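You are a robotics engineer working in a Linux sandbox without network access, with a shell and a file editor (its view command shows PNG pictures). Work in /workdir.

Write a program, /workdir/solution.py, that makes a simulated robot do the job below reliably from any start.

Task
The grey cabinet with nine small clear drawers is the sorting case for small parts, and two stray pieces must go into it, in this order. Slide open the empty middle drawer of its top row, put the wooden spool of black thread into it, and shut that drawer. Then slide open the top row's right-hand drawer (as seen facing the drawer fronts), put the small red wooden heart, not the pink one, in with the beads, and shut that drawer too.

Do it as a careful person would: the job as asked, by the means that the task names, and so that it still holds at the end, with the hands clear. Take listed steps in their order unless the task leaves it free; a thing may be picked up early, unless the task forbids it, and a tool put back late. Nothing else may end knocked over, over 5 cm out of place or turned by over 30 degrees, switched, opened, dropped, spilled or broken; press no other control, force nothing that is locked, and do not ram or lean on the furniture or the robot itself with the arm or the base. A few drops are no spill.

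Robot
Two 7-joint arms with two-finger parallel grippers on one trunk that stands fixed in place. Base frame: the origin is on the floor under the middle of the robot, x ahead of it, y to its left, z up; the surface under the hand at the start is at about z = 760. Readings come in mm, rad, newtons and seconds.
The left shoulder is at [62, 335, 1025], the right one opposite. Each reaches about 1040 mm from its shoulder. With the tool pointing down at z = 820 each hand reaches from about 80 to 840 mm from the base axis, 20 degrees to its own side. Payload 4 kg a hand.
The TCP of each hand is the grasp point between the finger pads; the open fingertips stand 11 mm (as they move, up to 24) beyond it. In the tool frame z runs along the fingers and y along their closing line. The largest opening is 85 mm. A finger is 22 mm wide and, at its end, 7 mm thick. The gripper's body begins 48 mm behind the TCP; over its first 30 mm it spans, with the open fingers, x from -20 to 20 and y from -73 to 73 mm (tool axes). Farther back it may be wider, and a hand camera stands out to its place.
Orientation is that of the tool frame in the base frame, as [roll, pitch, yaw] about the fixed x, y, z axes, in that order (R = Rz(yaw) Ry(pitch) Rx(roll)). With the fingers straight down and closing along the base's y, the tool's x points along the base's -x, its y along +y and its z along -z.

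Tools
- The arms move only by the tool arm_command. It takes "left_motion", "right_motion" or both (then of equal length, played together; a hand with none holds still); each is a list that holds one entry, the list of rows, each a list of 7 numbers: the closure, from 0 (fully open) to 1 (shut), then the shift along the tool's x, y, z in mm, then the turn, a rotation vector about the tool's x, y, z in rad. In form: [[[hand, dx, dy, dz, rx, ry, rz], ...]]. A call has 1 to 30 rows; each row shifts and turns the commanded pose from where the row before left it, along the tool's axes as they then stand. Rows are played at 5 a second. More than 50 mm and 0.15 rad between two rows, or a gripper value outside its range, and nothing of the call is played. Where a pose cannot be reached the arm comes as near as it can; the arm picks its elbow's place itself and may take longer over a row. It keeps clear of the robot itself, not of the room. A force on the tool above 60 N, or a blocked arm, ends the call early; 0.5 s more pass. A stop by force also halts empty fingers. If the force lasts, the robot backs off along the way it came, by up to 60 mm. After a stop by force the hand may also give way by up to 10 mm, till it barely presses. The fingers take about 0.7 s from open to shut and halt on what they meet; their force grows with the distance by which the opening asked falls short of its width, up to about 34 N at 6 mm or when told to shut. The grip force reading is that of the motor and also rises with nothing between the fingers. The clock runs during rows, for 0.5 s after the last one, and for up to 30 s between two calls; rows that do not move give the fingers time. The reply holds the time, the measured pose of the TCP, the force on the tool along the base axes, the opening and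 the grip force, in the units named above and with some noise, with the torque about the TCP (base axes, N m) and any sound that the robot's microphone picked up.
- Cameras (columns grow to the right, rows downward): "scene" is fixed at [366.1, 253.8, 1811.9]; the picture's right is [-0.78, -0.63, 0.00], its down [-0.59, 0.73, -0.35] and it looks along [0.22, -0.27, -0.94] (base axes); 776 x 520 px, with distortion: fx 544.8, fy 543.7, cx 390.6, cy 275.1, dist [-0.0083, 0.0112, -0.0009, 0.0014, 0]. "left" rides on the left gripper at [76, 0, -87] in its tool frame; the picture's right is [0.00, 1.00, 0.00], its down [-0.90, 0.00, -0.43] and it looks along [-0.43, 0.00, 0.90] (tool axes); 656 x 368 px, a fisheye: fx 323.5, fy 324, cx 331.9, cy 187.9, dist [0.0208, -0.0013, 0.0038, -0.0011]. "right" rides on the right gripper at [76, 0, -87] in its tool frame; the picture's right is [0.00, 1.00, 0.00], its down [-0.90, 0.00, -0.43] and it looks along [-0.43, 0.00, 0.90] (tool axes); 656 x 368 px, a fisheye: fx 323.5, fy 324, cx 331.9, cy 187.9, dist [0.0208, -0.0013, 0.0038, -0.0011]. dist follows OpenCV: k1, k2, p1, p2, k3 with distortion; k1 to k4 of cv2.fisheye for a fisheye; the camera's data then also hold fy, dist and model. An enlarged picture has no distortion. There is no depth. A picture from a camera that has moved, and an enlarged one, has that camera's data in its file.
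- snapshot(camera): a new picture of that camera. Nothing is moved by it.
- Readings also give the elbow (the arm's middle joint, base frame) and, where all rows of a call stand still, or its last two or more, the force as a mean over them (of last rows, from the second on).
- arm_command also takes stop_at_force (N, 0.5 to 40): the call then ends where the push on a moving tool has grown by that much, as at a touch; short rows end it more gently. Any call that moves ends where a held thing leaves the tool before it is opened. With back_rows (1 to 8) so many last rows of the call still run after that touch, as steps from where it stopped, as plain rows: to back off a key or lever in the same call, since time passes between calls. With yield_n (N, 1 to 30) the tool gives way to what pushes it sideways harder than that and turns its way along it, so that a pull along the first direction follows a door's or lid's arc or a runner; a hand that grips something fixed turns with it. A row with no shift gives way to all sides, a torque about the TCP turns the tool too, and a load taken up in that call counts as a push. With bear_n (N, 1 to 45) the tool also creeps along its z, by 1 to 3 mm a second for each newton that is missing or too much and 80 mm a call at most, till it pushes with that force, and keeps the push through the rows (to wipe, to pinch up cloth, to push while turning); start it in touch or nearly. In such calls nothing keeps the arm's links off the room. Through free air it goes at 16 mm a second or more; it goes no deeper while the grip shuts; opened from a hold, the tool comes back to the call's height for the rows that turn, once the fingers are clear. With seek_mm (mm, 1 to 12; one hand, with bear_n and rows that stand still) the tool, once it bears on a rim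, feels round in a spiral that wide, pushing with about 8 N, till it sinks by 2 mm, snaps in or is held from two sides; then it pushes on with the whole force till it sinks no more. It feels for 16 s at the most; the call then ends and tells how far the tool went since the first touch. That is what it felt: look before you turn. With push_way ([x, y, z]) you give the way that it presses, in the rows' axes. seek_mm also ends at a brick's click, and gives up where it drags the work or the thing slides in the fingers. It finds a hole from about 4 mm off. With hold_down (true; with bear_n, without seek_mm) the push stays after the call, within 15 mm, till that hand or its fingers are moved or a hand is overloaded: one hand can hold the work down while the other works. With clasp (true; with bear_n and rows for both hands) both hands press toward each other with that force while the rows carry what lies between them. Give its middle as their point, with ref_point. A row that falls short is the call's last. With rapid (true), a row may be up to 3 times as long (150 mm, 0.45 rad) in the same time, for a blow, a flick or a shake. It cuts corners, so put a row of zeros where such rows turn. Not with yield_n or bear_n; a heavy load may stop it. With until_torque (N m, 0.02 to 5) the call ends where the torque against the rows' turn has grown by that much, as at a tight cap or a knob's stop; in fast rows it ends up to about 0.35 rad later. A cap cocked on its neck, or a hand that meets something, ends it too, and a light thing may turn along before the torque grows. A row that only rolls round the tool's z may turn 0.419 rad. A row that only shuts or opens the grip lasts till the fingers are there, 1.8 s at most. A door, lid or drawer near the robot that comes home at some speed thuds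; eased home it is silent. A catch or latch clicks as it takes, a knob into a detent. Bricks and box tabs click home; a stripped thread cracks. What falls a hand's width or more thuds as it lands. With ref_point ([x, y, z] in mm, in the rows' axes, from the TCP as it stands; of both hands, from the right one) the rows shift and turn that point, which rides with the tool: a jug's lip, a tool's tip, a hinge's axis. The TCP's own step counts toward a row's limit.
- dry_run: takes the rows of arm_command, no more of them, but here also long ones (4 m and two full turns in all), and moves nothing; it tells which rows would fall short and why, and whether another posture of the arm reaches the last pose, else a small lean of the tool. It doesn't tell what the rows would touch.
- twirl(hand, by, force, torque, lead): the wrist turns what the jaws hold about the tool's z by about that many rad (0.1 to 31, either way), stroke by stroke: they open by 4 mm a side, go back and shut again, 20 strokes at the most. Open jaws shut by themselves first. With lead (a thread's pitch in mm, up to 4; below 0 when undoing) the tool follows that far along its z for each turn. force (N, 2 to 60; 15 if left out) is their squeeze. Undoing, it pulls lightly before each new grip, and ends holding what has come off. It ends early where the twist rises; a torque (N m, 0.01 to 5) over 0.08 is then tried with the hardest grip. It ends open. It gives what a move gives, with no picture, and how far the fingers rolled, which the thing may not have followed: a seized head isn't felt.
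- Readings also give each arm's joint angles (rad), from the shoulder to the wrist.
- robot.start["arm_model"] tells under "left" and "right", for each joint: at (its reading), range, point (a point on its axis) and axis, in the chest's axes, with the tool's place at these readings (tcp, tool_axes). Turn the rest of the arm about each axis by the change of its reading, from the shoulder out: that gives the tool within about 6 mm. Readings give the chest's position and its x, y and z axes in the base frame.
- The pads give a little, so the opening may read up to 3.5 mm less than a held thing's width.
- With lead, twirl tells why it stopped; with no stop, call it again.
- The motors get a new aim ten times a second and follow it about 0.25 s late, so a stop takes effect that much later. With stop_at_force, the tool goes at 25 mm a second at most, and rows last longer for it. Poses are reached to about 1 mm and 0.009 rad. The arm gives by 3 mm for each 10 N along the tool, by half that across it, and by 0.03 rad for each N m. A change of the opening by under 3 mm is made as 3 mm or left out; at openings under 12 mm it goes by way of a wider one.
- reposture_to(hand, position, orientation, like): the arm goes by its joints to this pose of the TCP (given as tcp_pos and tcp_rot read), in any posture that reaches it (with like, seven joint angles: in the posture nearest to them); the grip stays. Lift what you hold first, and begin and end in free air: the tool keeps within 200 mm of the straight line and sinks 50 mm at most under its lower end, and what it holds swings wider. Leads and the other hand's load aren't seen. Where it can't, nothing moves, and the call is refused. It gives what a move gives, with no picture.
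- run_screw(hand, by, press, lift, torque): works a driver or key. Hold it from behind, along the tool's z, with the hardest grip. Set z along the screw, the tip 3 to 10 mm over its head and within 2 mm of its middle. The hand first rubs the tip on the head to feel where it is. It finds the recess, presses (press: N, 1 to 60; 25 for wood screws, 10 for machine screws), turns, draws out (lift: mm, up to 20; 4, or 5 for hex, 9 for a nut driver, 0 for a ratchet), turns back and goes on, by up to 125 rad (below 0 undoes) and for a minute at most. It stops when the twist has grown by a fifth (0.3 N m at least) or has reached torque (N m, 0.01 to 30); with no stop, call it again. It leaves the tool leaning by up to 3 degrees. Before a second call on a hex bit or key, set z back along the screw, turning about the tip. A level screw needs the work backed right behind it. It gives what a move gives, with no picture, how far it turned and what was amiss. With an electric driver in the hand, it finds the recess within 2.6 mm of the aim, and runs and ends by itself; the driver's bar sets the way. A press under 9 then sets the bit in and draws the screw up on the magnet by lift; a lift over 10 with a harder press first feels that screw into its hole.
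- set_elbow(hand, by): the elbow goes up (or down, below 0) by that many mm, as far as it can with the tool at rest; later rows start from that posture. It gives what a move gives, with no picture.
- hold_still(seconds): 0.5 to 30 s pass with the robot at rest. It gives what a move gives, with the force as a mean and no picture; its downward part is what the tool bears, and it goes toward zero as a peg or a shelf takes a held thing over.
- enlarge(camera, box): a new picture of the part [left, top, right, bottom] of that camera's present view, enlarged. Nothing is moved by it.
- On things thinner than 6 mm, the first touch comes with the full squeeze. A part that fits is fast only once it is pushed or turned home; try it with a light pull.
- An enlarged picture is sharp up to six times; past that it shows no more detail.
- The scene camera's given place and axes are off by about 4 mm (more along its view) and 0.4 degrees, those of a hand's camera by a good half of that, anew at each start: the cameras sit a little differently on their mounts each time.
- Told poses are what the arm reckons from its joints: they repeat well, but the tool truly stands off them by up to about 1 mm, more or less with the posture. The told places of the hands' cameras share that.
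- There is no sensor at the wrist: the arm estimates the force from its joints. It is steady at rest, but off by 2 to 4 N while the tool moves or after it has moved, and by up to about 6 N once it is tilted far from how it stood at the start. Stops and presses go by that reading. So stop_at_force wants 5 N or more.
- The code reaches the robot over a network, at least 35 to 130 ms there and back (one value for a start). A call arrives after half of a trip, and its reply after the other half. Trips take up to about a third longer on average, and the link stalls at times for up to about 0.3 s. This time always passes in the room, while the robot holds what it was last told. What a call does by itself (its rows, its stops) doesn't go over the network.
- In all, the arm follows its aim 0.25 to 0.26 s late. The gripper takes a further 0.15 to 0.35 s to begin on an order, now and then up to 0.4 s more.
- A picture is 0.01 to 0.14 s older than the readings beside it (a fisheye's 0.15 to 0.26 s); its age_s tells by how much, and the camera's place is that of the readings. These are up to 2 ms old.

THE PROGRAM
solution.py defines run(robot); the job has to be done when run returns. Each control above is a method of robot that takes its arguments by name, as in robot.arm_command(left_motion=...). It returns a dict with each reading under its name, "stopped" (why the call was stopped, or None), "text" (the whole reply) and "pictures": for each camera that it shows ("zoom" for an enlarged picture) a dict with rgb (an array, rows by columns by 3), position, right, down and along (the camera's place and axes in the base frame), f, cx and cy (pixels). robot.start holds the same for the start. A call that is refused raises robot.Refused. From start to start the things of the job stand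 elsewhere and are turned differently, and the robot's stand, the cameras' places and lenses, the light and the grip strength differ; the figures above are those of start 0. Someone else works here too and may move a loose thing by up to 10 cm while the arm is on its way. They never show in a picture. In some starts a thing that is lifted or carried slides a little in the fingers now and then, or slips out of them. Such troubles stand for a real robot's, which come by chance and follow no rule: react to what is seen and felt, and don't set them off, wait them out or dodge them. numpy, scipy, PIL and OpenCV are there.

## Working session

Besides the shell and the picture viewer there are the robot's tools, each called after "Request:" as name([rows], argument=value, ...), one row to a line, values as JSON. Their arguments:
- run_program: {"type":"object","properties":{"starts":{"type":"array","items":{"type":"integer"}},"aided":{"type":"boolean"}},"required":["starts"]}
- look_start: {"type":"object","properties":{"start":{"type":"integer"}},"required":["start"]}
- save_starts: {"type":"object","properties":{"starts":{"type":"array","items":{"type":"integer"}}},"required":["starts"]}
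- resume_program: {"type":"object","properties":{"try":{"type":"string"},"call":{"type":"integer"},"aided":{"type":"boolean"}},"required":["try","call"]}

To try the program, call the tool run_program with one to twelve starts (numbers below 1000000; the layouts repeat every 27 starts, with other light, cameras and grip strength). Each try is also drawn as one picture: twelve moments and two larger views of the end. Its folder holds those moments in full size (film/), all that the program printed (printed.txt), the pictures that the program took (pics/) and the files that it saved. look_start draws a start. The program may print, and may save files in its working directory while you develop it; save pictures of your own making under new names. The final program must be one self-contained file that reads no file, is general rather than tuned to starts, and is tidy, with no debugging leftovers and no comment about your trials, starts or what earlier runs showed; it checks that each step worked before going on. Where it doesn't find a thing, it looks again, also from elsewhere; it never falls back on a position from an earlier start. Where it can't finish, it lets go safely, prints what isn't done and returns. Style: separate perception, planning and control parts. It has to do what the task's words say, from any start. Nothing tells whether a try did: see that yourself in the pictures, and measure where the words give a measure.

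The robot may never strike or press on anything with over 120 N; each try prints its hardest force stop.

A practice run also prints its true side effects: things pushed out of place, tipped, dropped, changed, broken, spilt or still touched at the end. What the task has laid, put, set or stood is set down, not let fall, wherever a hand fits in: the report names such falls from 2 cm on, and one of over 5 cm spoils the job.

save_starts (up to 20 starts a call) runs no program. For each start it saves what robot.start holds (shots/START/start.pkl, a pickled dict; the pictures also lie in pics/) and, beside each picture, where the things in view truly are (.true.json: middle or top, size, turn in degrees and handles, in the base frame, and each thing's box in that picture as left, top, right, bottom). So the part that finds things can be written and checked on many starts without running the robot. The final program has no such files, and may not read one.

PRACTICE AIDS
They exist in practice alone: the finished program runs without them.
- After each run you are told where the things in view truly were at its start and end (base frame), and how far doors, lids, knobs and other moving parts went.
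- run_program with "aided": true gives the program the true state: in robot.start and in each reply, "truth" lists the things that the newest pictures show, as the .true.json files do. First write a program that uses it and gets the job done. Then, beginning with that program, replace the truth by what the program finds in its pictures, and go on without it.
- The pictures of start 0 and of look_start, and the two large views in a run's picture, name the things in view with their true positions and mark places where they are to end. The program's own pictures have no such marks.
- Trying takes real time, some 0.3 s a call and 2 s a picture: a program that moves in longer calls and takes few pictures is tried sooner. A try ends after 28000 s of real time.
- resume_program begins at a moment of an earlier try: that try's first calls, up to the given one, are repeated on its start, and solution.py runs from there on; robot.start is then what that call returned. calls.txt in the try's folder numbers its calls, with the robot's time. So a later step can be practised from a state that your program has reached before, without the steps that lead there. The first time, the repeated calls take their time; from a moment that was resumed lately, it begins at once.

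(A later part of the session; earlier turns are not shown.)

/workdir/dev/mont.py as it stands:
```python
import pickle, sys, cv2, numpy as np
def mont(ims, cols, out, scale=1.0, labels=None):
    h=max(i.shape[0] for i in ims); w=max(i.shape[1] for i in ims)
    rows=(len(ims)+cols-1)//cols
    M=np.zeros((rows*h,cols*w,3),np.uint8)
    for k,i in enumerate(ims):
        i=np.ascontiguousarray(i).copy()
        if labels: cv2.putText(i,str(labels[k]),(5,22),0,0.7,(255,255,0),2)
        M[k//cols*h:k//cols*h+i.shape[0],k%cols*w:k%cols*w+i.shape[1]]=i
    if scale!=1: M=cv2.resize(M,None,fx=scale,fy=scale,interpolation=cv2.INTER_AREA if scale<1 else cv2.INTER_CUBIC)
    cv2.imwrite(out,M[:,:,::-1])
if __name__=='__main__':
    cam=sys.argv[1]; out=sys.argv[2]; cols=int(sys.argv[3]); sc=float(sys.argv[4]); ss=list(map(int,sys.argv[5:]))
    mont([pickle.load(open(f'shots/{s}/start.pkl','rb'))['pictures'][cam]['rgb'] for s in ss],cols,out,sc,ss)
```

View /workdir/view/m1.png

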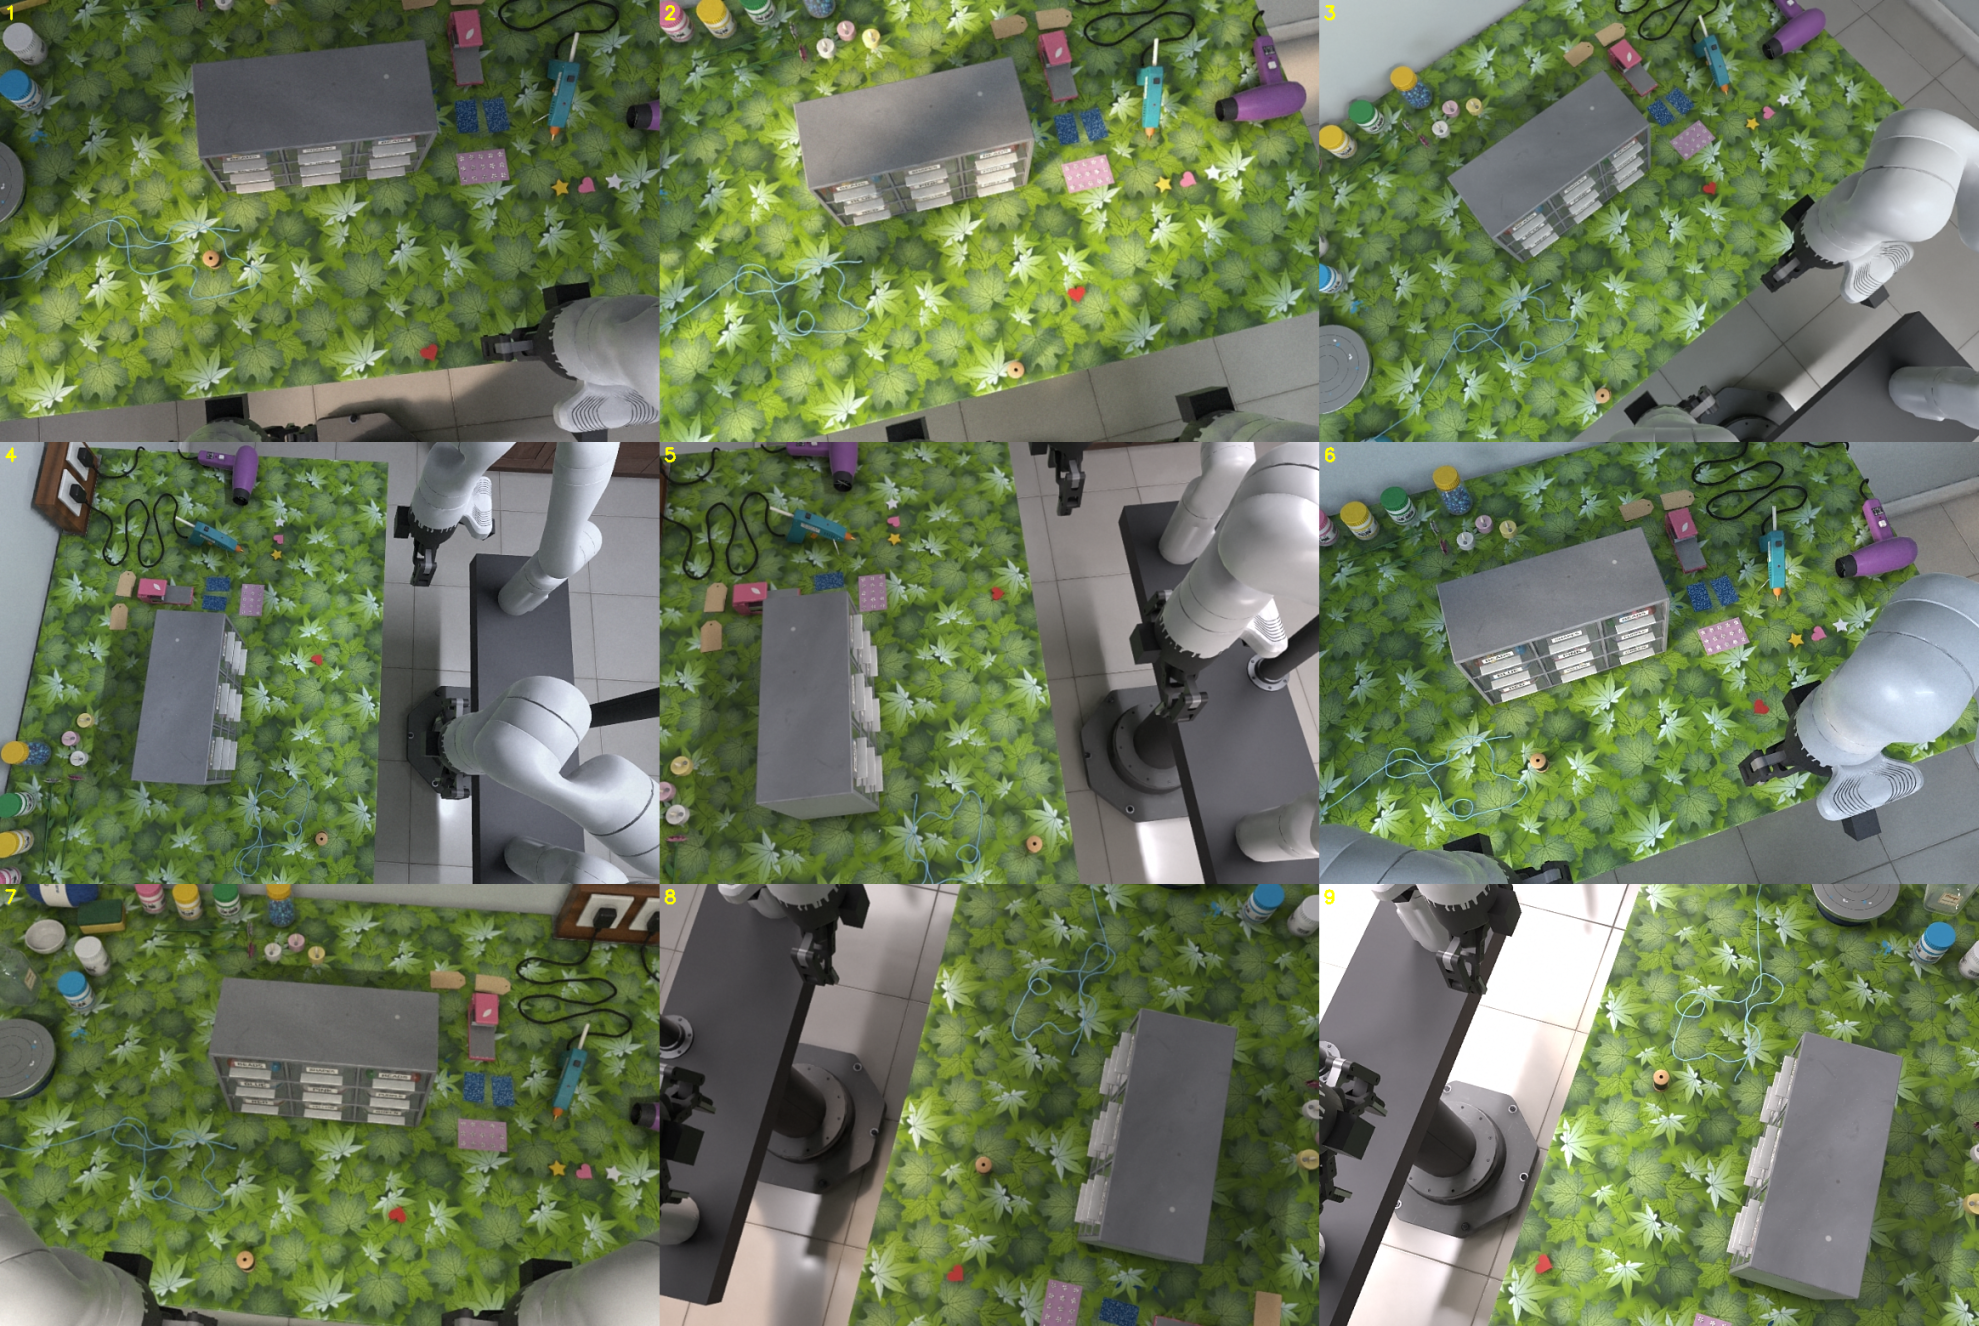

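View /workdir/view/m2.png

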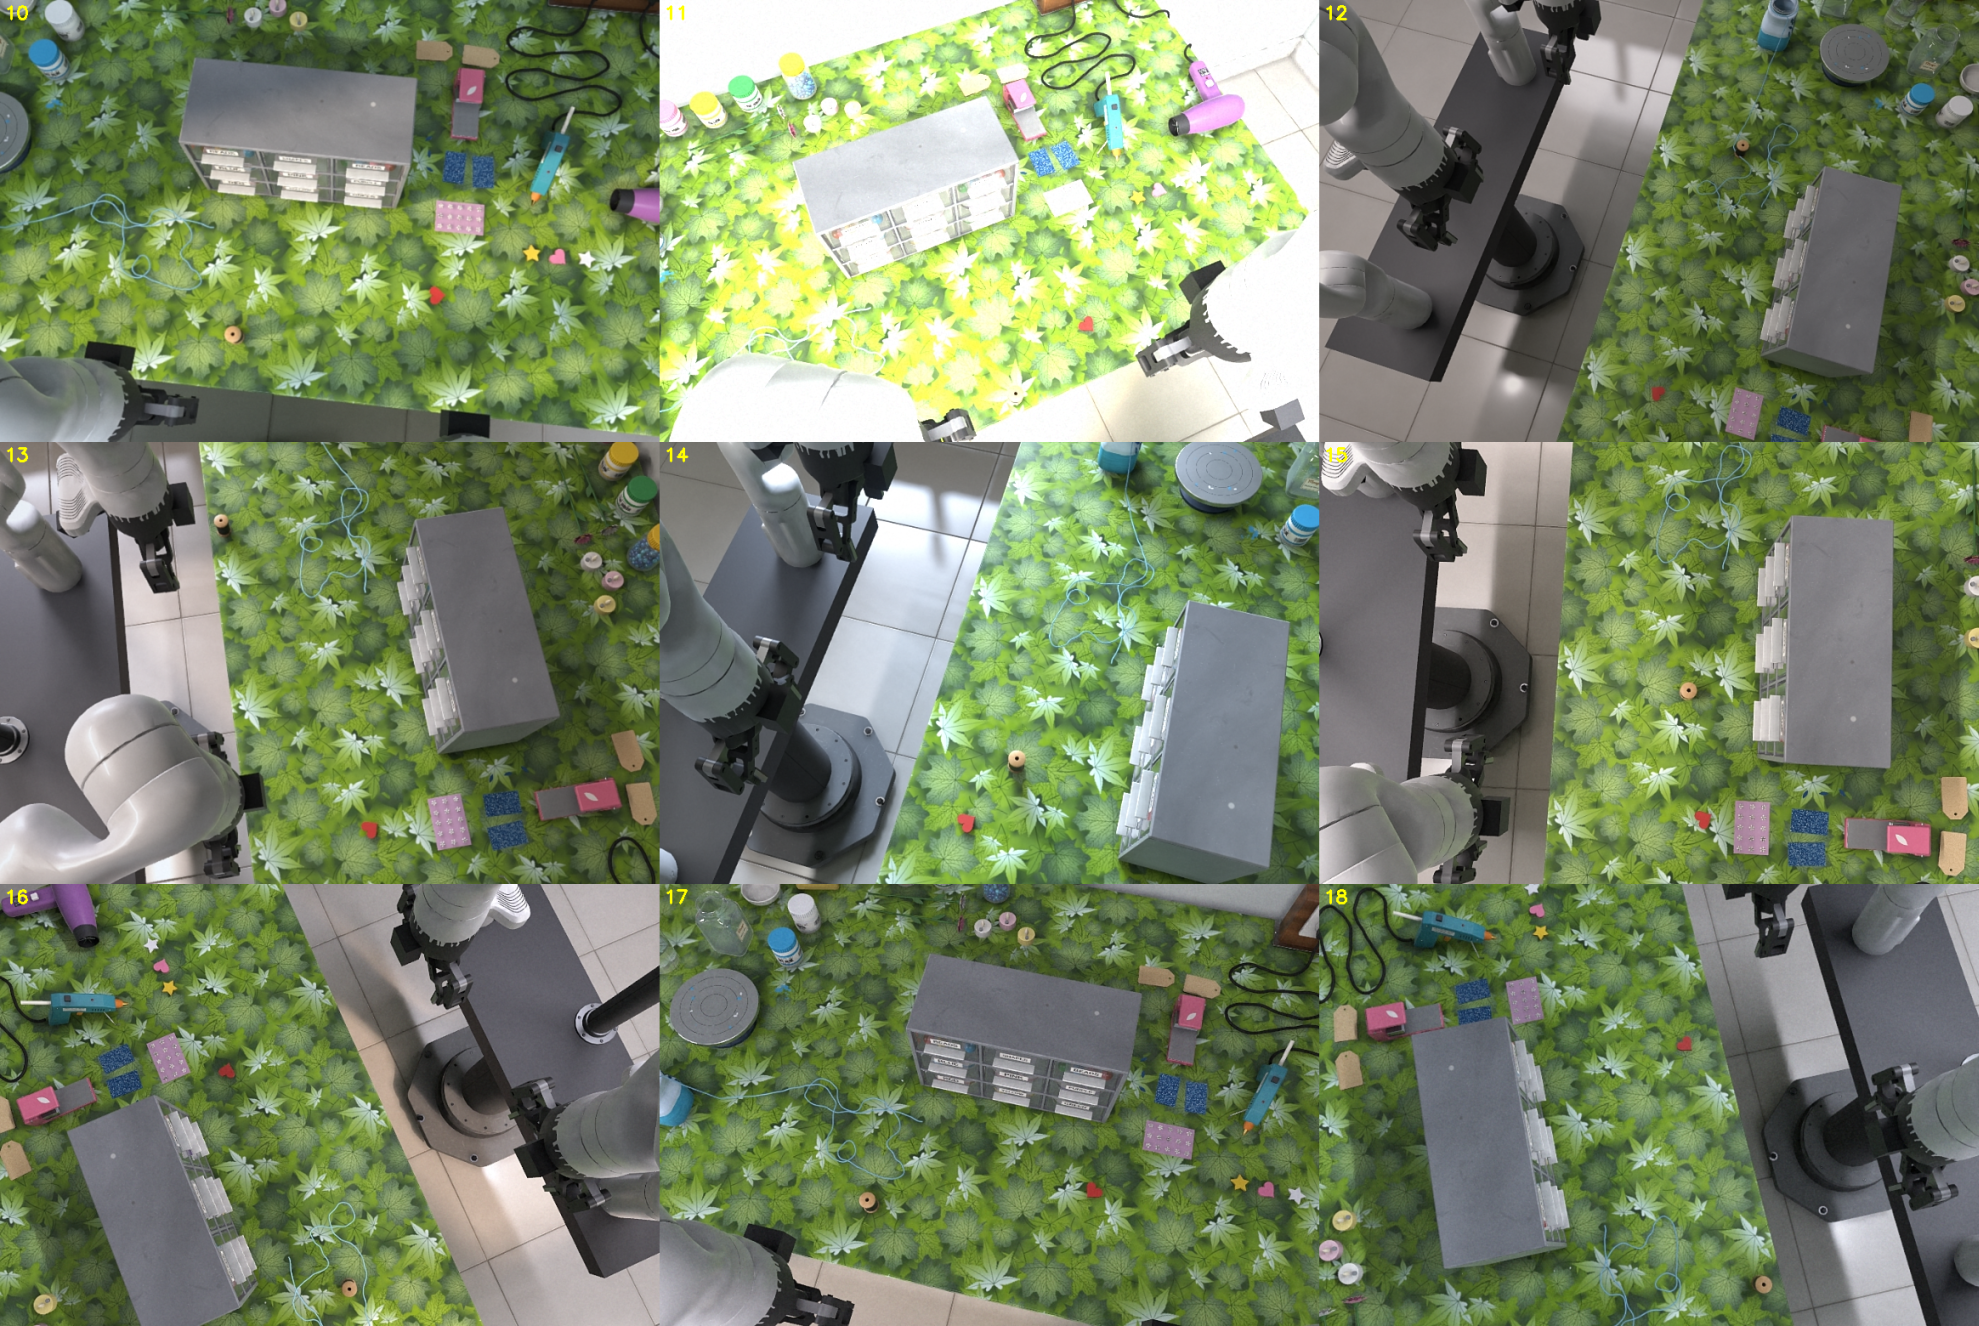

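View /workdir/view/m3.png

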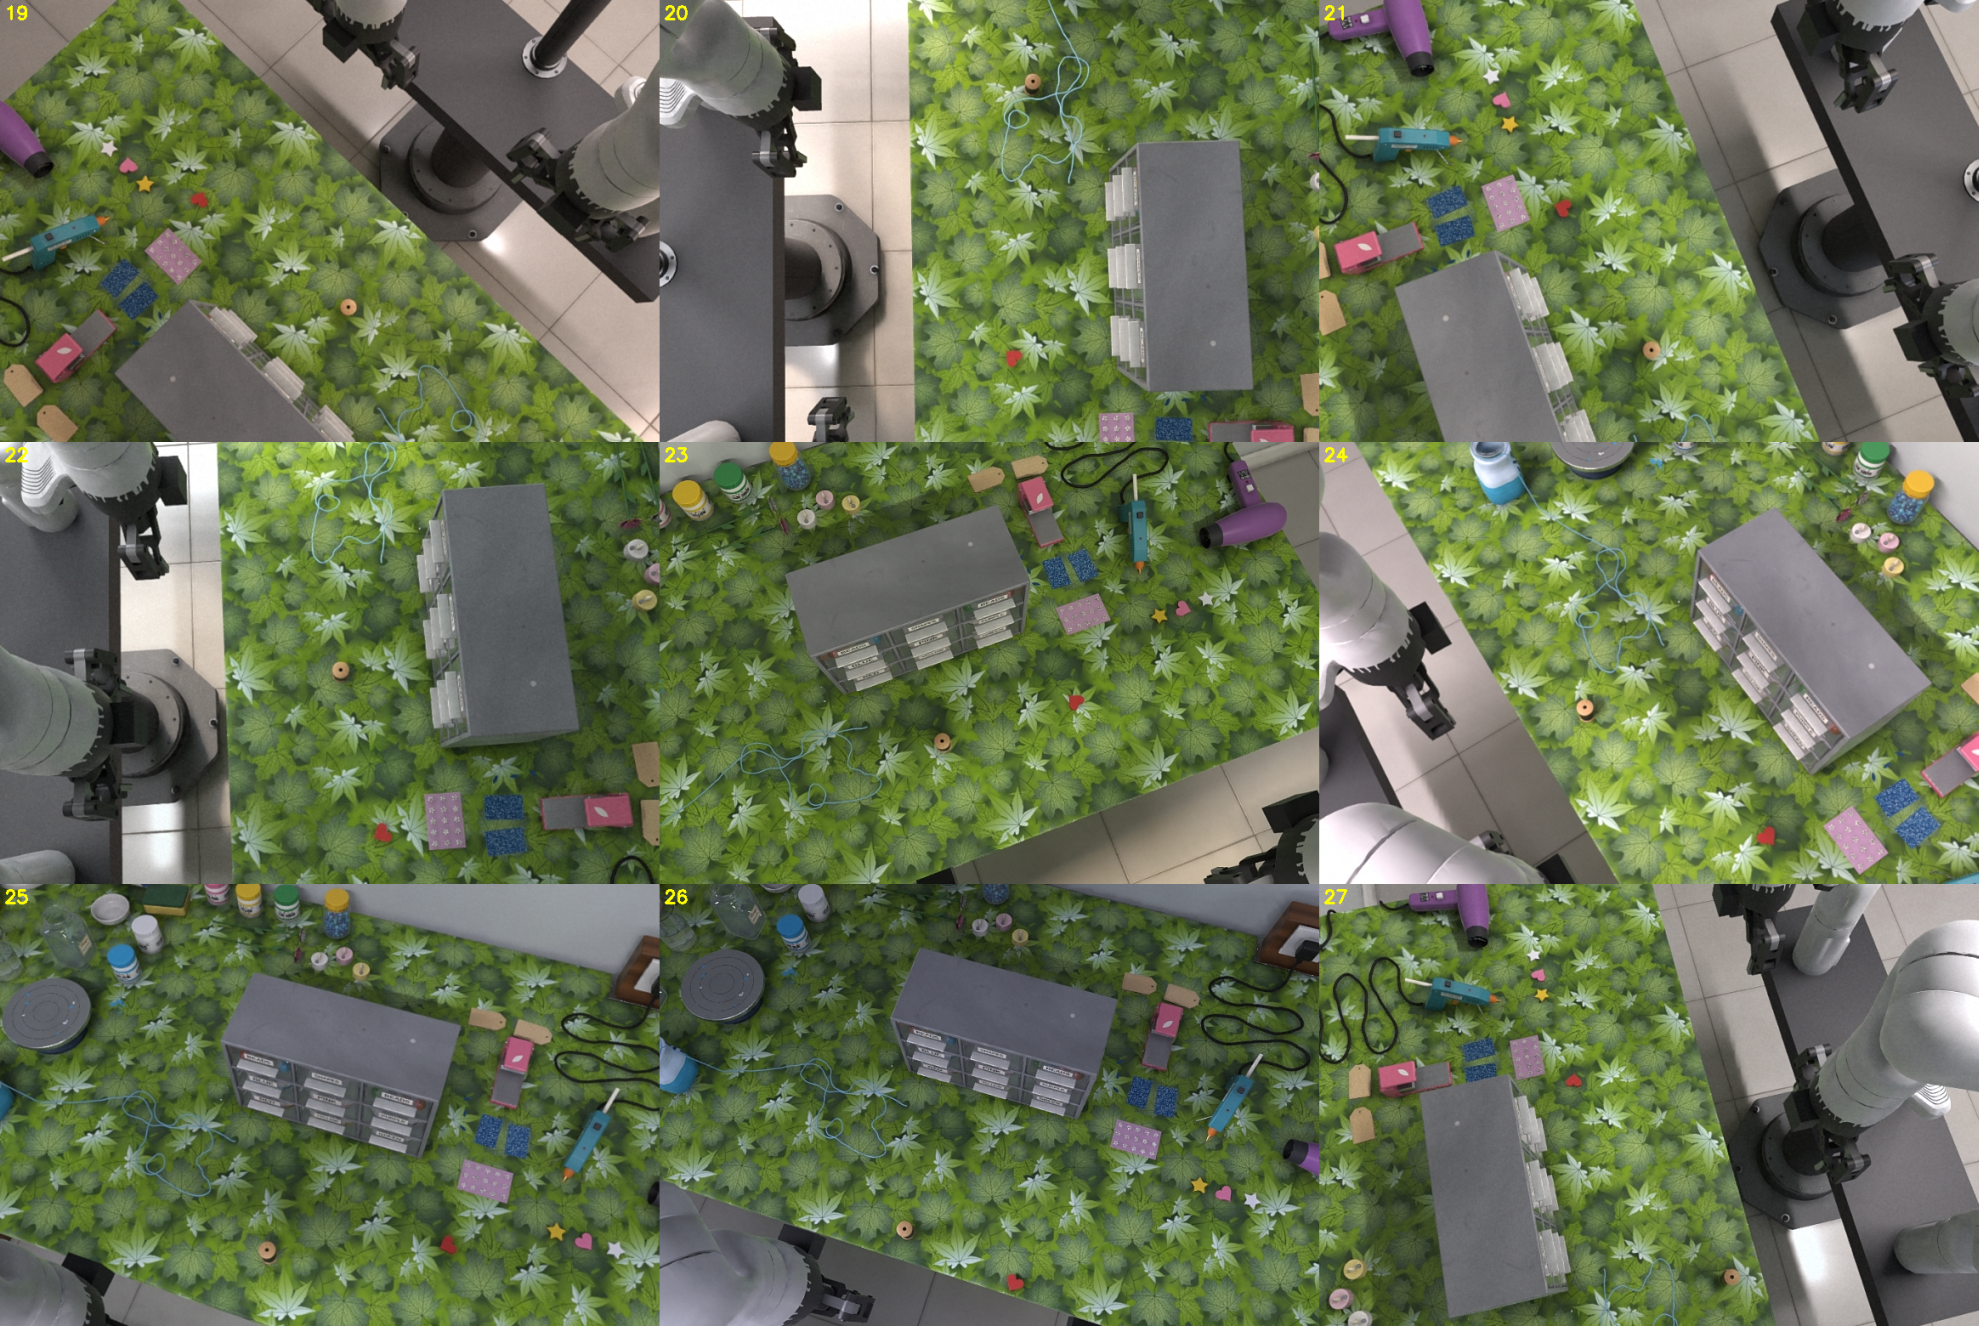

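```bash
cd /workdir; cat > dev/base.py <<'E'
import numpy as np, cv2, pickle, time
from scipy.spatial.transform import Rotation as Rot

def R_of(rpy): return Rot.from_euler('xyz', rpy).as_matrix()
def frame(z, y):
    z=np.array(z,float); z/=np.linalg.norm(z); y=np.array(y,float); y-=z*(y@z); y/=np.linalg.norm(y)
    return np.column_stack([np.cross(y,z),y,z])
class Bot:
    def __init__(s, robot):
        s.r=robot; s.last=robot.start; s.g={h:1-s.last[h+'_gripper_width']/85 for h in ('left','right')}; s.n=0
        for h in s.g: s.g[h]=float(np.clip(s.g[h],0,1))
    def pose(s,h): return np.array(s.last[h+'_tcp_pos']), R_of(s.last[h+'_tcp_rot'])
    def rows(s,h,p,R,step=40,rstep=0.12,g=None):
        p0,R0=s.pose(h); p=np.array(p,float)
        rv=Rot.from_matrix(R0.T@R).as_rotvec()
        n=int(max(1,np.ceil(np.linalg.norm(p-p0)/step),np.ceil(np.linalg.norm(rv)/rstep)))
        out=[]; Rc=R0
        if g is not None: s.g[h]=g
        for i in range(n):
            out.append([s.g[h],*(Rc.T@(p-p0)/n),*(rv/n)]); Rc=Rc@Rot.from_rotvec(rv/n).as_matrix()
        return [[float(v) for v in r] for r in out]
    def move(s,h,p,R=None,step=40,g=None,**kw):
        if R is None: R=s.pose(h)[1]
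        rows=s.rows(h,p,R,step,g=g)
        for i in range(0,len(rows),30):
            s.last=s.r.arm_command(**{h+'_motion':[rows[i:i+30]]},**kw)
            if s.last['stopped']: break
        s.show(h,p); return s.last
    def repost(s,h,p,R,like=None):
        kw={} if like is None else {'like':list(like)}
        s.last=s.r.reposture_to(hand=h,position=[float(v) for v in p],orientation=[float(v) for v in Rot.from_matrix(R).as_euler('xyz')],**kw); s.show(h,p)
    def grip(s,h,g,n=2):
        s.g[h]=g; s.last=s.r.arm_command(**{h+'_motion':[[[g,0,0,0,0,0,0]]*n]}); s.show(h,None)
    def show(s,h,p):
        L=s.last
        print('t',L['clock'],h,'aim',None if p is None else np.round(p,1),'at',L[h+'_tcp_pos'],L[h+'_tcp_rot'],'F',L[h+'_wrist_force'],'w',L[h+'_gripper_width'],L[h+'_grasp_force'],'q',L[h+'_joint angles'],'stop',L['stopped'],'pics',list(L.get('pictures',{})))
    def snap(s,c,name=None):
        r=s.r.snapshot(camera=c); s.save(r['pictures'][c],name); return r
    def zoom(s,c,box,name=None):
        r=s.r.enlarge(camera=c,box=box); s.save(r['pictures']['zoom'],name); return r
    def save(s,p,name):
        s.n+=1; pickle.dump(p,open(f'{name or s.n}.pkl','wb'))
def thing(rep,name):
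    T=rep['truth']
    if isinstance(T,dict): T=T.get('things',T)
    for t in T:
        if t['name']==name: return t
E
cat > dev/e1.py <<'E'
def run(robot):
    b=Bot(robot)
    print(robot.start['truth'])
    H=np.array([722,70,944.])
    b.move('left',[330,400,1196])
    print(b.last['text'])
    b.move('right',[520,0,1000],frame([0.6,0,-0.8],[0,1,0]))
    b.snap('right','a')
    b.move('right',[600,10,960],frame([0.8,0,-0.6],[0,1,0]))
    b.snap('right','b')
    b.zoom('right',[228,100,428,250],'bz')
    b.move('right',[620,0,944],frame([1,0,0],[0,1,0]))
    b.snap('right','c')
    b.move('right',[620,0,944],frame([1,0,0],[0,0,1]))
    b.snap('right','d')
    b.move('right',[680,70,944],frame([1,0,0],[0,0,1]))
    r=b.snap('right','e')
    print(r['text'], r.keys())
    b.snap('scene','s')
E
cat dev/base.py dev/e1.py > solution.py
```

```text
(no output)
```

Request:
run_program(starts=[0], aided=true)

```text
start 0: the program ran to its end; ended at 14 s after 13 calls; force stops 0; side effects: none; picture: runs/003_start0/film.png
truly, at the start (base frame, mm): top middle trimmings cabinet drawer middle [800.0, 70.0, 929.0], slid to 0.0 (shut 0.0, open 117.0); thread spool middle [433.0, 295.0, 781.0], turned -65.0 degrees; top right trimmings cabinet drawer middle [800.0, -46.0, 929.0], slid to 0.0 (shut 0.0, open 117.0); wooden heart middle [639.0, -158.0, 762.0], turned -17.0 degrees; top right trimmings cabinet drawer inside top [801.0, -46.0, 913.0], turned -90.0 degrees
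truly, at the end (base frame, mm): top middle trimmings cabinet drawer middle [800.0, 70.0, 929.0], slid to 0.0 (shut 0.0, open 117.0); thread spool middle [433.0, 295.0, 781.0], turned -65.0 degrees; top middle trimmings cabinet drawer inside top [802.0, 70.0, 913.0], turned -90.0 degrees; top right trimmings cabinet drawer middle [800.0, -46.0, 929.0], slid to 0.0 (shut 0.0, open 117.0); wooden heart middle [639.0, -158.0, 762.0], turned -17.0 degrees; top right trimmings cabinet drawer inside top [801.0, -46.0, 913.0], turned -90.0 degrees; wooden bead middle [750.0, 150.0, 922.0], turned -90.0 degrees; wooden bead middle [750.0, -10.0, 922.0], turned -90.0 degrees; pink ribbon reel middle [762.0, 94.0, 850.0], turned 30.0 degrees; wooden bead middle [750.0, 174.0, 922.0], turned -90.0 degrees; wooden bead middle [750.0, -34.0, 922.0], turned -90.0 degrees; pink ribbon reel middle [766.0, 46.0, 850.0], turned 30.0 degrees; wooden bead middle [776.0, 160.0, 922.0], turned -90.0 degrees; wooden bead middle [776.0, -20.0, 922.0], turned -90.0 degrees; middle middle trimmings cabinet drawer middle [800.0, 70.0, 858.0], slid to 0.0 (shut 0.0, open 117.0); wooden bead middle [750.0, 198.0, 922.0], turned -90.0 degrees
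truly, parts that move: top middle trimmings cabinet drawer slides from 0 (shut) to 117 (open) mm: 0 at the start, 0 to 0 on the way, 0 at the end; top right trimmings cabinet drawer slides from 0 (shut) to 117 (open) mm: 0 at the start, 0 to 0 on the way, 0 at the end; middle middle trimmings cabinet drawer slides from 0 (shut) to 117 (open) mm: 0 at the start, 0 to 0 on the way, 0 at the end
ntre': [433.0, 295.0, 781.0], 'size': [28.0, 28.0, 43.0], 'yaw': -65.0, 'tilt': 0, 'foot_top_z': [760.0, 803.0]}, {'name': 'top right trimmings cabinet drawer', 'centre': [800.0, -46.0, 929.0], 'handles': [[722.0, -46.0, 944.0]], 'moves': 'slides', 'axis': [-1.0, 0.0, 0.0], 'now': 0.0, 'shut_open': [0.0, 117.0]}, {'name': 'wooden heart', 'centre': [639.0, -158.0, 762.0], 'size': [32.0, 29.0, 5.0], 'yaw': -17.0, 'tilt': 0, 'foot_top_z': [760.0, 765.0]}, {'name': 'top right trimmings cabinet drawer inside', 'top': [801.0, -46.0, 913.0], 'size': [102.0, 135.0], 'yaw': -90.0}]
t 2.6 left aim [ 330  400 1196] at [329.7, 400.5, 1195.9] [-3.138, -0.001, 3.14] F [-1.2, -1.8, -0.9] w 85.0 0.1 q [1.176, -0.274, 1.052, 1.47, 0.239, 1.805, 3.06] stop None pics []
clock: 2.6
left_tcp_pos: [329.7, 400.5, 1195.9]
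left_tcp_rot: [-3.138, -0.001, 3.14]
left_wrist_force: [-1.2, -1.8, -0.9]
left_moment: [0.28, -0.15, 0.03]
left_gripper_width: 85.0
left_grasp_force: 0.1
left_joint angles: [1.176, -0.274, 1.052, 1.47, 0.239, 1.805, 3.06]
left_elbow: [25.9, 432.9, 1431.0]
right_tcp_pos: [362.4, -99.6, 1159.9]
right_tcp_rot: [-3.142, 0.0, -3.142]
right_wrist_force: [-1.7, 0.0, -1.3]
right_moment: [-0.01, -0.21, -0.01]
right_gripper_width: 85.0
right_grasp_force: 0.0
right_joint angles: [0.63, 0.161, -0.023, 1.316, 0.003, 1.665, 2.489]
right_elbow: [117.9, -295.1, 1440.1]
left joints allow a turn about the tool's z of: [0.524, -6.283]
chest position: [0.1, -0.0, 1024.9]
chest axes: [[1.0, 0.0, 0.0], [0.0, 1.0, 0.0001], [0.0, -0.0001, 1.0]]
t 4.7 right aim [ 520    0 1000] at [519.6, 0.0, 999.4] [-3.138, 0.639, -3.14] F [0.5, -2.3, -1.5] w 85.0 0.2 q [0.925, 0.394, 0.07, 1.728, 0.723, 0.712, 1.791] stop None pics []
t 6.1 right aim [600  10 960] at [599.9, 10.3, 961.1] [3.135, 0.929, 3.137] F [0.0, -2.7, 0.4] w 85.0 0.0 q [1.325, 0.667, 0.709, 1.819, 1.134, 0.276, 1.229] stop None pics []
t 8.6 right aim [620   0 944] at [620.2, 0.6, 943.8] [-0.169, 1.567, -0.169] F [2.1, -1.8, -0.7] w 85.0 0.1 q [1.733, 1.881, 1.648, 1.976, 0.464, -0.274, 0.827] stop None pics []
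t 12.1 right aim [620   0 944] at [620.7, -0.1, 944.1] [1.571, -0.003, 1.57] F [0.8, -1.0, -1.1] w 85.0 0.0 q [1.723, 1.707, 1.475, 1.976, -0.284, -0.265, 0.122] stop None pics []
t 13.4 right aim [680  70 944] at [679.8, 70.2, 943.0] [1.571, 0.0, 1.569] F [1.8, -2.6, -1.2] w 85.0 0.0 q [1.607, 1.733, 1.553, 1.646, -0.297, -0.037, 0.134] stop None pics []
taken dict_keys(['stopped', 'text', 'taken', 'truth', 'pictures'])
```

```bash
cd /workdir; ls -R runs/003_start0; cat runs/003_start0/calls.txt | cut -c1-200; cd runs/003_start0; python3 -c "
import sys; sys.path.insert(0,'/workdir/dev')
from mont import *
mont([pickle.load(open(n+'.pkl','rb'))['rgb'] for n in ['a','b','bz','c','d','e']],2,'/workdir/view/x.png',1.0,['a','b','bz','c','d','e'])
p=pickle.load(open('bz.pkl','rb')); print({k:(v if k!='rgb' else v.shape) for k,v in p.items()})
"
```

```text
runs/003_start0:
a.pkl
b.pkl
bz.pkl
c.pkl
calls.txt
d.pkl
e.pkl
film
film.png
pics
printed.txt
s.pkl
solution.py

runs/003_start0/film:
00_0s.png
01_0s.png
02_6s.png
03_6s.png
04_6s.png
05_12s.png
06_12s.png
07_14s.png
08_14s.png
09_14s.png
10_14s.png
11_14s.png

runs/003_start0/pics:
000_left.json
000_left.png
000_right.json
000_right.png
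000_scene.json
000_scene.png
003_right.json
003_right.png
006_right.json
006_right.png
007_zoom.json
007_zoom.png
009_right.json
009_right.png
012_right.json
012_right.png
014_right.json
014_right.png
015_scene.json
015_scene.png
1 2.6 s arm_command
2 4.7 s arm_command
3 4.8 s snapshot
4 6.1 s arm_command
5 6.2 s snapshot
6 6.3 s enlarge
7 8.6 s arm_command
8 8.7 s snapshot
9 12.1 s arm_command
10 12.2 s snapshot
11 13.4 s arm_command
12 13.5 s snapshot
13 13.6 s snapshot
{'position': array([485.4,  10.3, 952.2]), 'right': array([8.0e-04, 1.0e+00, 2.8e-03]), 'down': array([ 0.1946, -0.0029,  0.9809]), 'along': array([ 9.809e-01, -2.000e-04, -1.946e-01]), 'f': 1004.3, 'cx': 341.3, 'cy': 371.4, 'age_s': 0.215, 'rgb': (656, 656, 3)}
```

View /workdir/view/x.png

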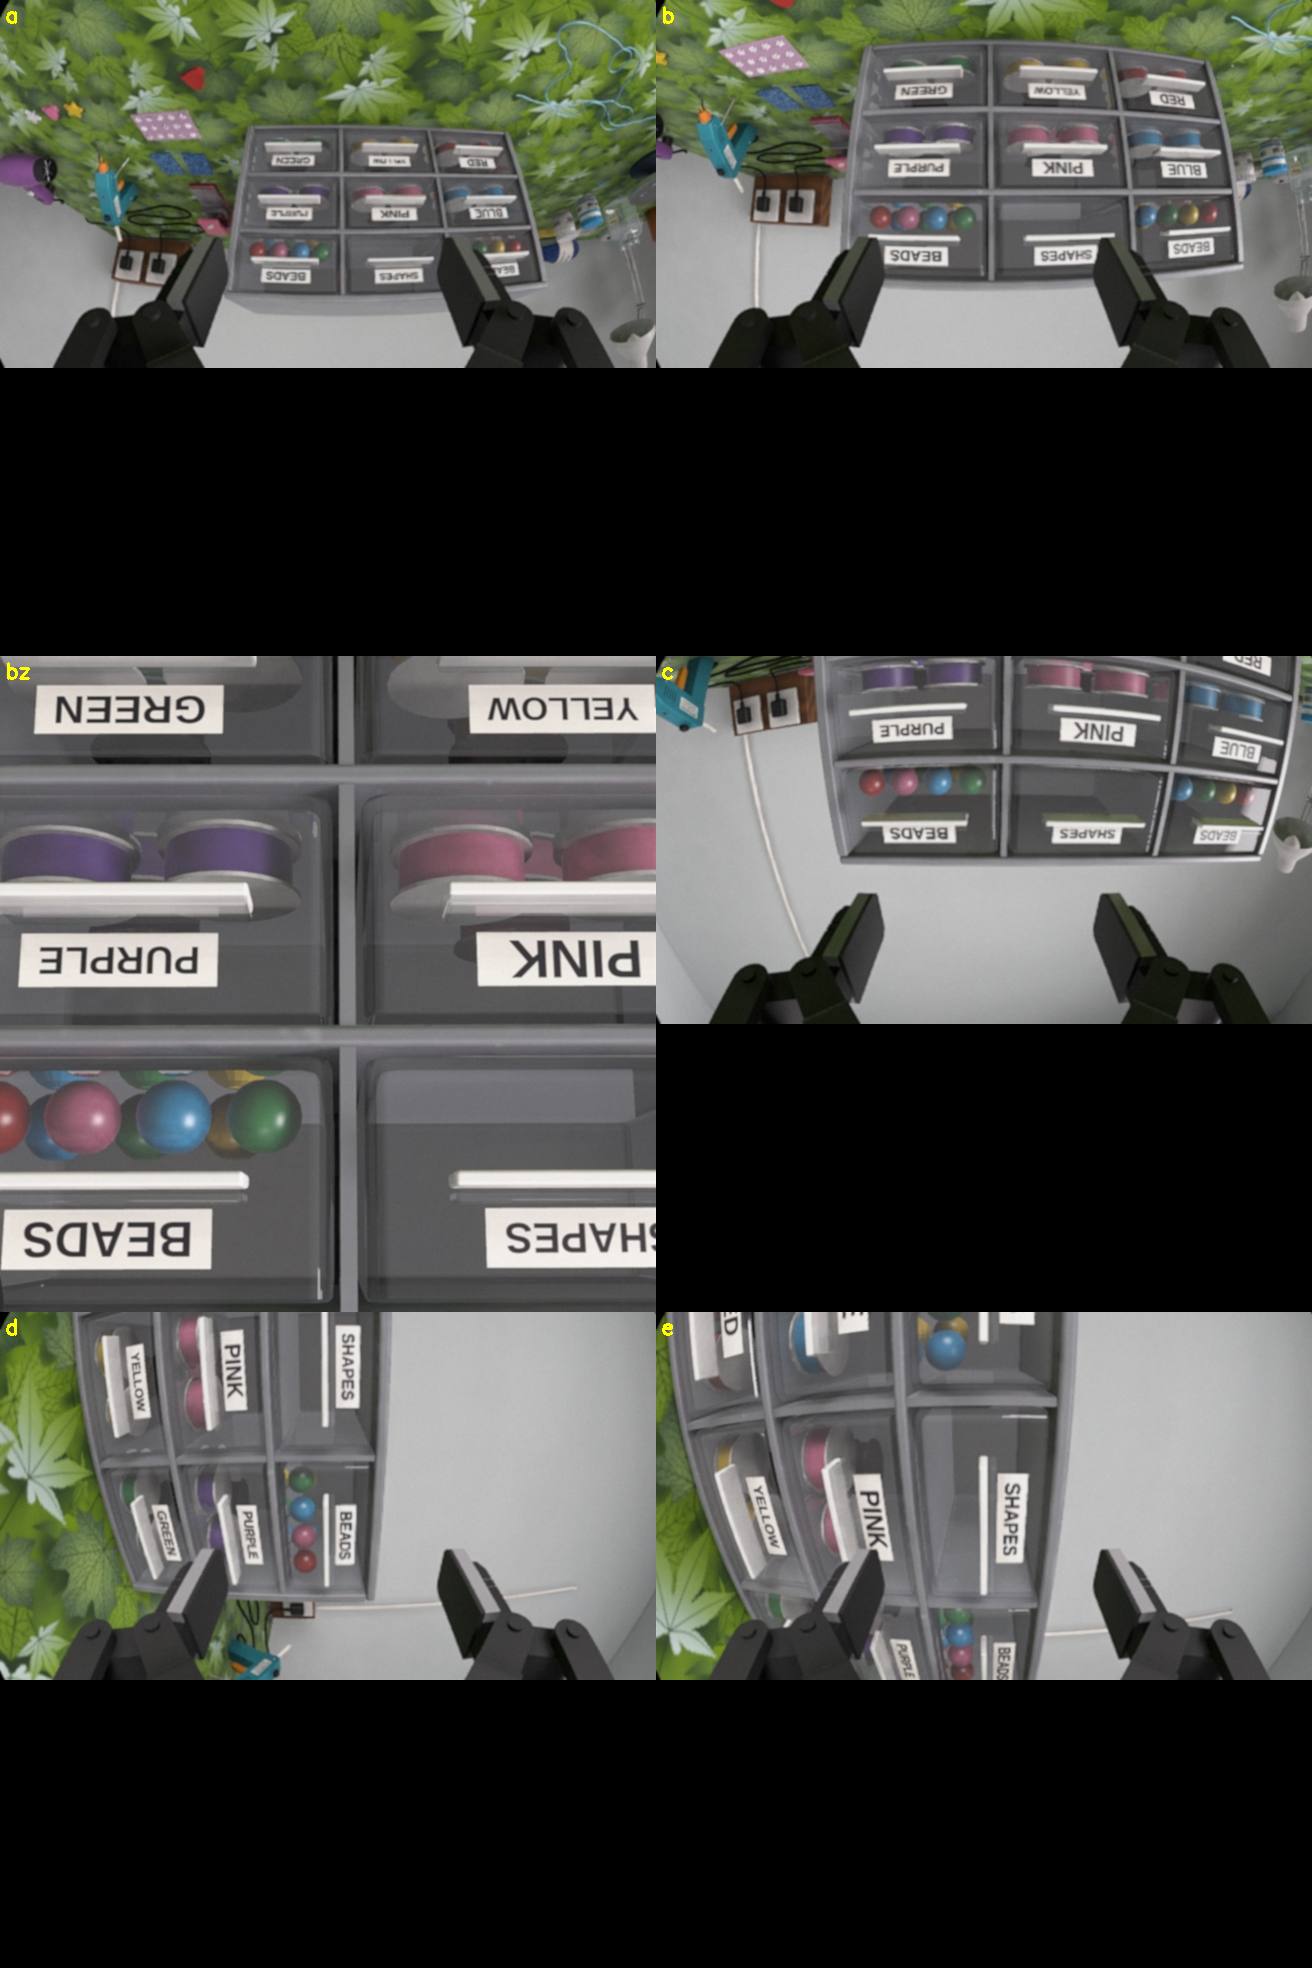

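```bash
cd /workdir; cat > dev/cam.py <<'E'
import numpy as np, cv2, pickle, json
class Cam:
    def __init__(s,p):
        s.rgb=p.get('rgb'); s.pos=np.array(p['position'],float)
        A=np.array([p['right'],p['down'],p['along']],float); U,_,Vt=np.linalg.svd(A); s.A=U@Vt
        s.f=np.array([p['f'],p.get('fy',p['f'])],float); s.c=np.array([p['cx'],p['cy']],float)
        s.model=p.get('model'); s.k=np.array(p.get('dist',[0]*5),float)
    def project(s,P):
        Q=(np.asarray(P,float)-s.pos)@s.A.T
        if s.model=='fisheye':
            r=np.hypot(Q[...,0],Q[...,1]); t=np.arctan2(r,Q[...,2]); t2=t*t; k=s.k
            td=t*(1+t2*(k[0]+t2*(k[1]+t2*(k[2]+t2*k[3]))))
            xy=Q[...,:2]*(td/np.maximum(r,1e-9))[...,None]
        else:
            x=Q[...,0]/Q[...,2]; y=Q[...,1]/Q[...,2]; r2=x*x+y*y; k=s.k
            g=1+r2*(k[0]+r2*(k[1]+r2*k[4]))
            xy=np.stack([x*g+2*k[2]*x*y+k[3]*(r2+2*x*x), y*g+k[2]*(r2+2*y*y)+2*k[3]*x*y],-1)
        return xy*s.f+s.c
    def ray(s,uv):
        xy=(np.asarray(uv,float)-s.c)/s.f
        if s.model=='fisheye':
            td=np.linalg.norm(xy,axis=-1); t=td.copy(); k=s.k
            for _ in range(8):
                t2=t*t; t=td/(1+t2*(k[0]+t2*(k[1]+t2*(k[2]+t2*k[3]))))
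            d=np.concatenate([xy*(np.sin(t)/np.maximum(td,1e-9))[...,None],np.cos(t)[...,None]],-1)
        else:
            u=cv2.undistortPoints(xy.reshape(-1,1,2),np.eye(3),s.k).reshape(xy.shape)
            d=np.concatenate([u,np.ones(u.shape[:-1]+(1,))],-1); d/=np.linalg.norm(d,axis=-1,keepdims=True)
        return d@s.A
    def hit(s,uv,axis,val):
        d=s.ray(uv); return s.pos+d*((val-s.pos[axis])/d[...,axis])[...,None]
    def rect(s,o,u,v,nu,nv):
        P=np.array(o,float)+np.arange(nu)[None,:,None]*np.array(u,float)+np.arange(nv)[:,None,None]*np.array(v,float)
        m=s.project(P).astype(np.float32)
        return cv2.remap(s.rgb,m[...,0],m[...,1],cv2.INTER_CUBIC)
def load(f): return Cam(pickle.load(open(f,'rb')))
def loadpng(f):
    p=json.load(open(f[:-4]+'.json')); p['rgb']=cv2.imread(f)[:,:,::-1].copy(); return Cam(p)
def grid(im,o,du,dv,step,s):
    im=im.copy()
    for i in range(im.shape[1]):
        val=o[0]+i*du
        if abs(val/step-round(val/step))<1e-6:
            cv2.line(im,(i,0),(i,6),(255,255,0),1); im[::6,i]=(255,255,0); cv2.putText(im,str(int(round(val))),(i+2,14),0,0.35,(255,255,0),1)
    for j in range(im.shape[0]):
        val=o[1]+j*dv
        if abs(val/step-round(val/step))<1e-6:
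            im[j,::6]=(255,255,0); cv2.putText(im,str(int(round(val))),(2,j-2),0,0.35,(255,255,0),1)
    return im
E
cat > dev/t1.py <<'E'
import sys; sys.path.insert(0,'/workdir/dev')
from cam import *; from mont import mont
d='runs/003_start0/'
ims=[]
for n in 'bc':
    c=load(d+n+'.pkl'); im=c.rect([732,260,1000],[0,-1/3,0],[0,0,-1/3],1140,500 if n=='c' else 750)
    ims.append(grid(im,(260,1000),-1/3,-1/3,20,3))
cv2.imwrite('view/x.png',np.vstack(ims)[:,:,::-1])
E
python3 dev/t1.py
```

```text
(no output)
```

View /workdir/view/x.png

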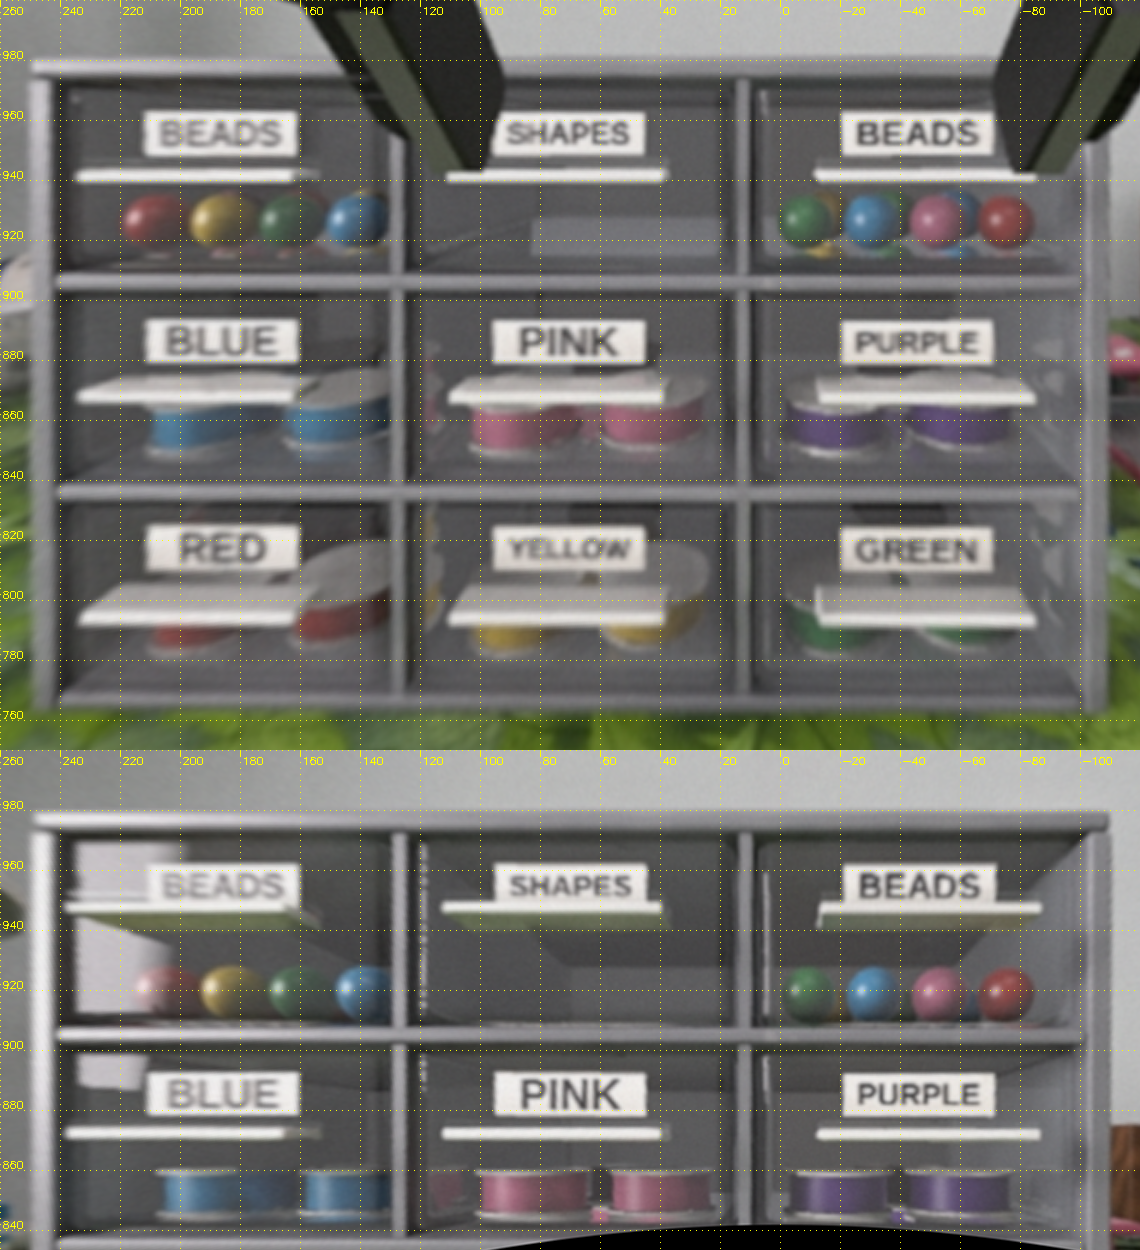

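```bash
cd /workdir; cat >> dev/base.py <<'E'
def tell(rep,*keys):
    for t in rep['truth']:
        if any(k in t['name'] for k in keys) and 'inside' not in t['name']: print('   ',t['name'][:22],t.get('centre'),t.get('now',''),t.get('yaw',''),t.get('tilt',''))
E
cat > dev/e2.py <<'E'
def run(robot):
    b=Bot(robot)
    H=np.array(thing(robot.start,'top right trimmings cabinet drawer')['handles'][0])
    b.move('left',[330,300,1196])
    a=np.radians(45); z=np.array([np.cos(a),0,-np.sin(a)]); R=frame(z,[0,1,0])
    # pad's lower front corner 4 mm off the drawer front
    P=H+[6,0,-1]-z*17-np.array([11*np.sin(a),0,0])
    P[2]=H[2]+2
    b.move('right',P-[60,0,-30],R)
    b.snap('right','a')
    b.move('right',P,R,step=15)
    b.snap('right','b')
    b.grip('right',0,2);b.grip('right',0,2)
    b.grip('right',1,3)
    b.snap('right','c')
    for d in (3,6,10,20,40,70,100,114):
        b.move('right',P-[d,0,0],R,step=5)
    r=b.snap('right','d'); tell(r,'drawer','bead')
    b.move('right',P-[122,0,0],R,step=1,stop_at_force=8)
    r=b.snap('scene','s'); tell(r,'drawer','bead')
    b.grip('right',0,3)
    b.move('right',P-[150,0,-60],R)
    b.snap('right','e')
    b.move('right',[H[0]-40,H[1],1060],frame([0,0,-1],[0,1,0]))
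    r=b.snap('right','f'); tell(r,'drawer','bead')
    for yaw in (0,20,40):
        Rz=frame([0,0,-1],[-np.sin(np.radians(yaw)),np.cos(np.radians(yaw)),0])
        b.move('right',[H[0]-30,H[1],1010],Rz,g=1-33/85)
        b.move('right',[H[0]-30,H[1],965],Rz,step=10,stop_at_force=6)
        b.move('right',[H[0]-30,H[1],925],Rz,step=2,stop_at_force=6)
        r=b.snap('right','g%d'%yaw)
        b.move('right',[H[0]-30,H[1],1010],Rz)
    r=b.snap('right','h'); tell(r,'drawer','bead')
E
cat dev/base.py dev/e2.py > solution.py
```

```text
(no output)
```

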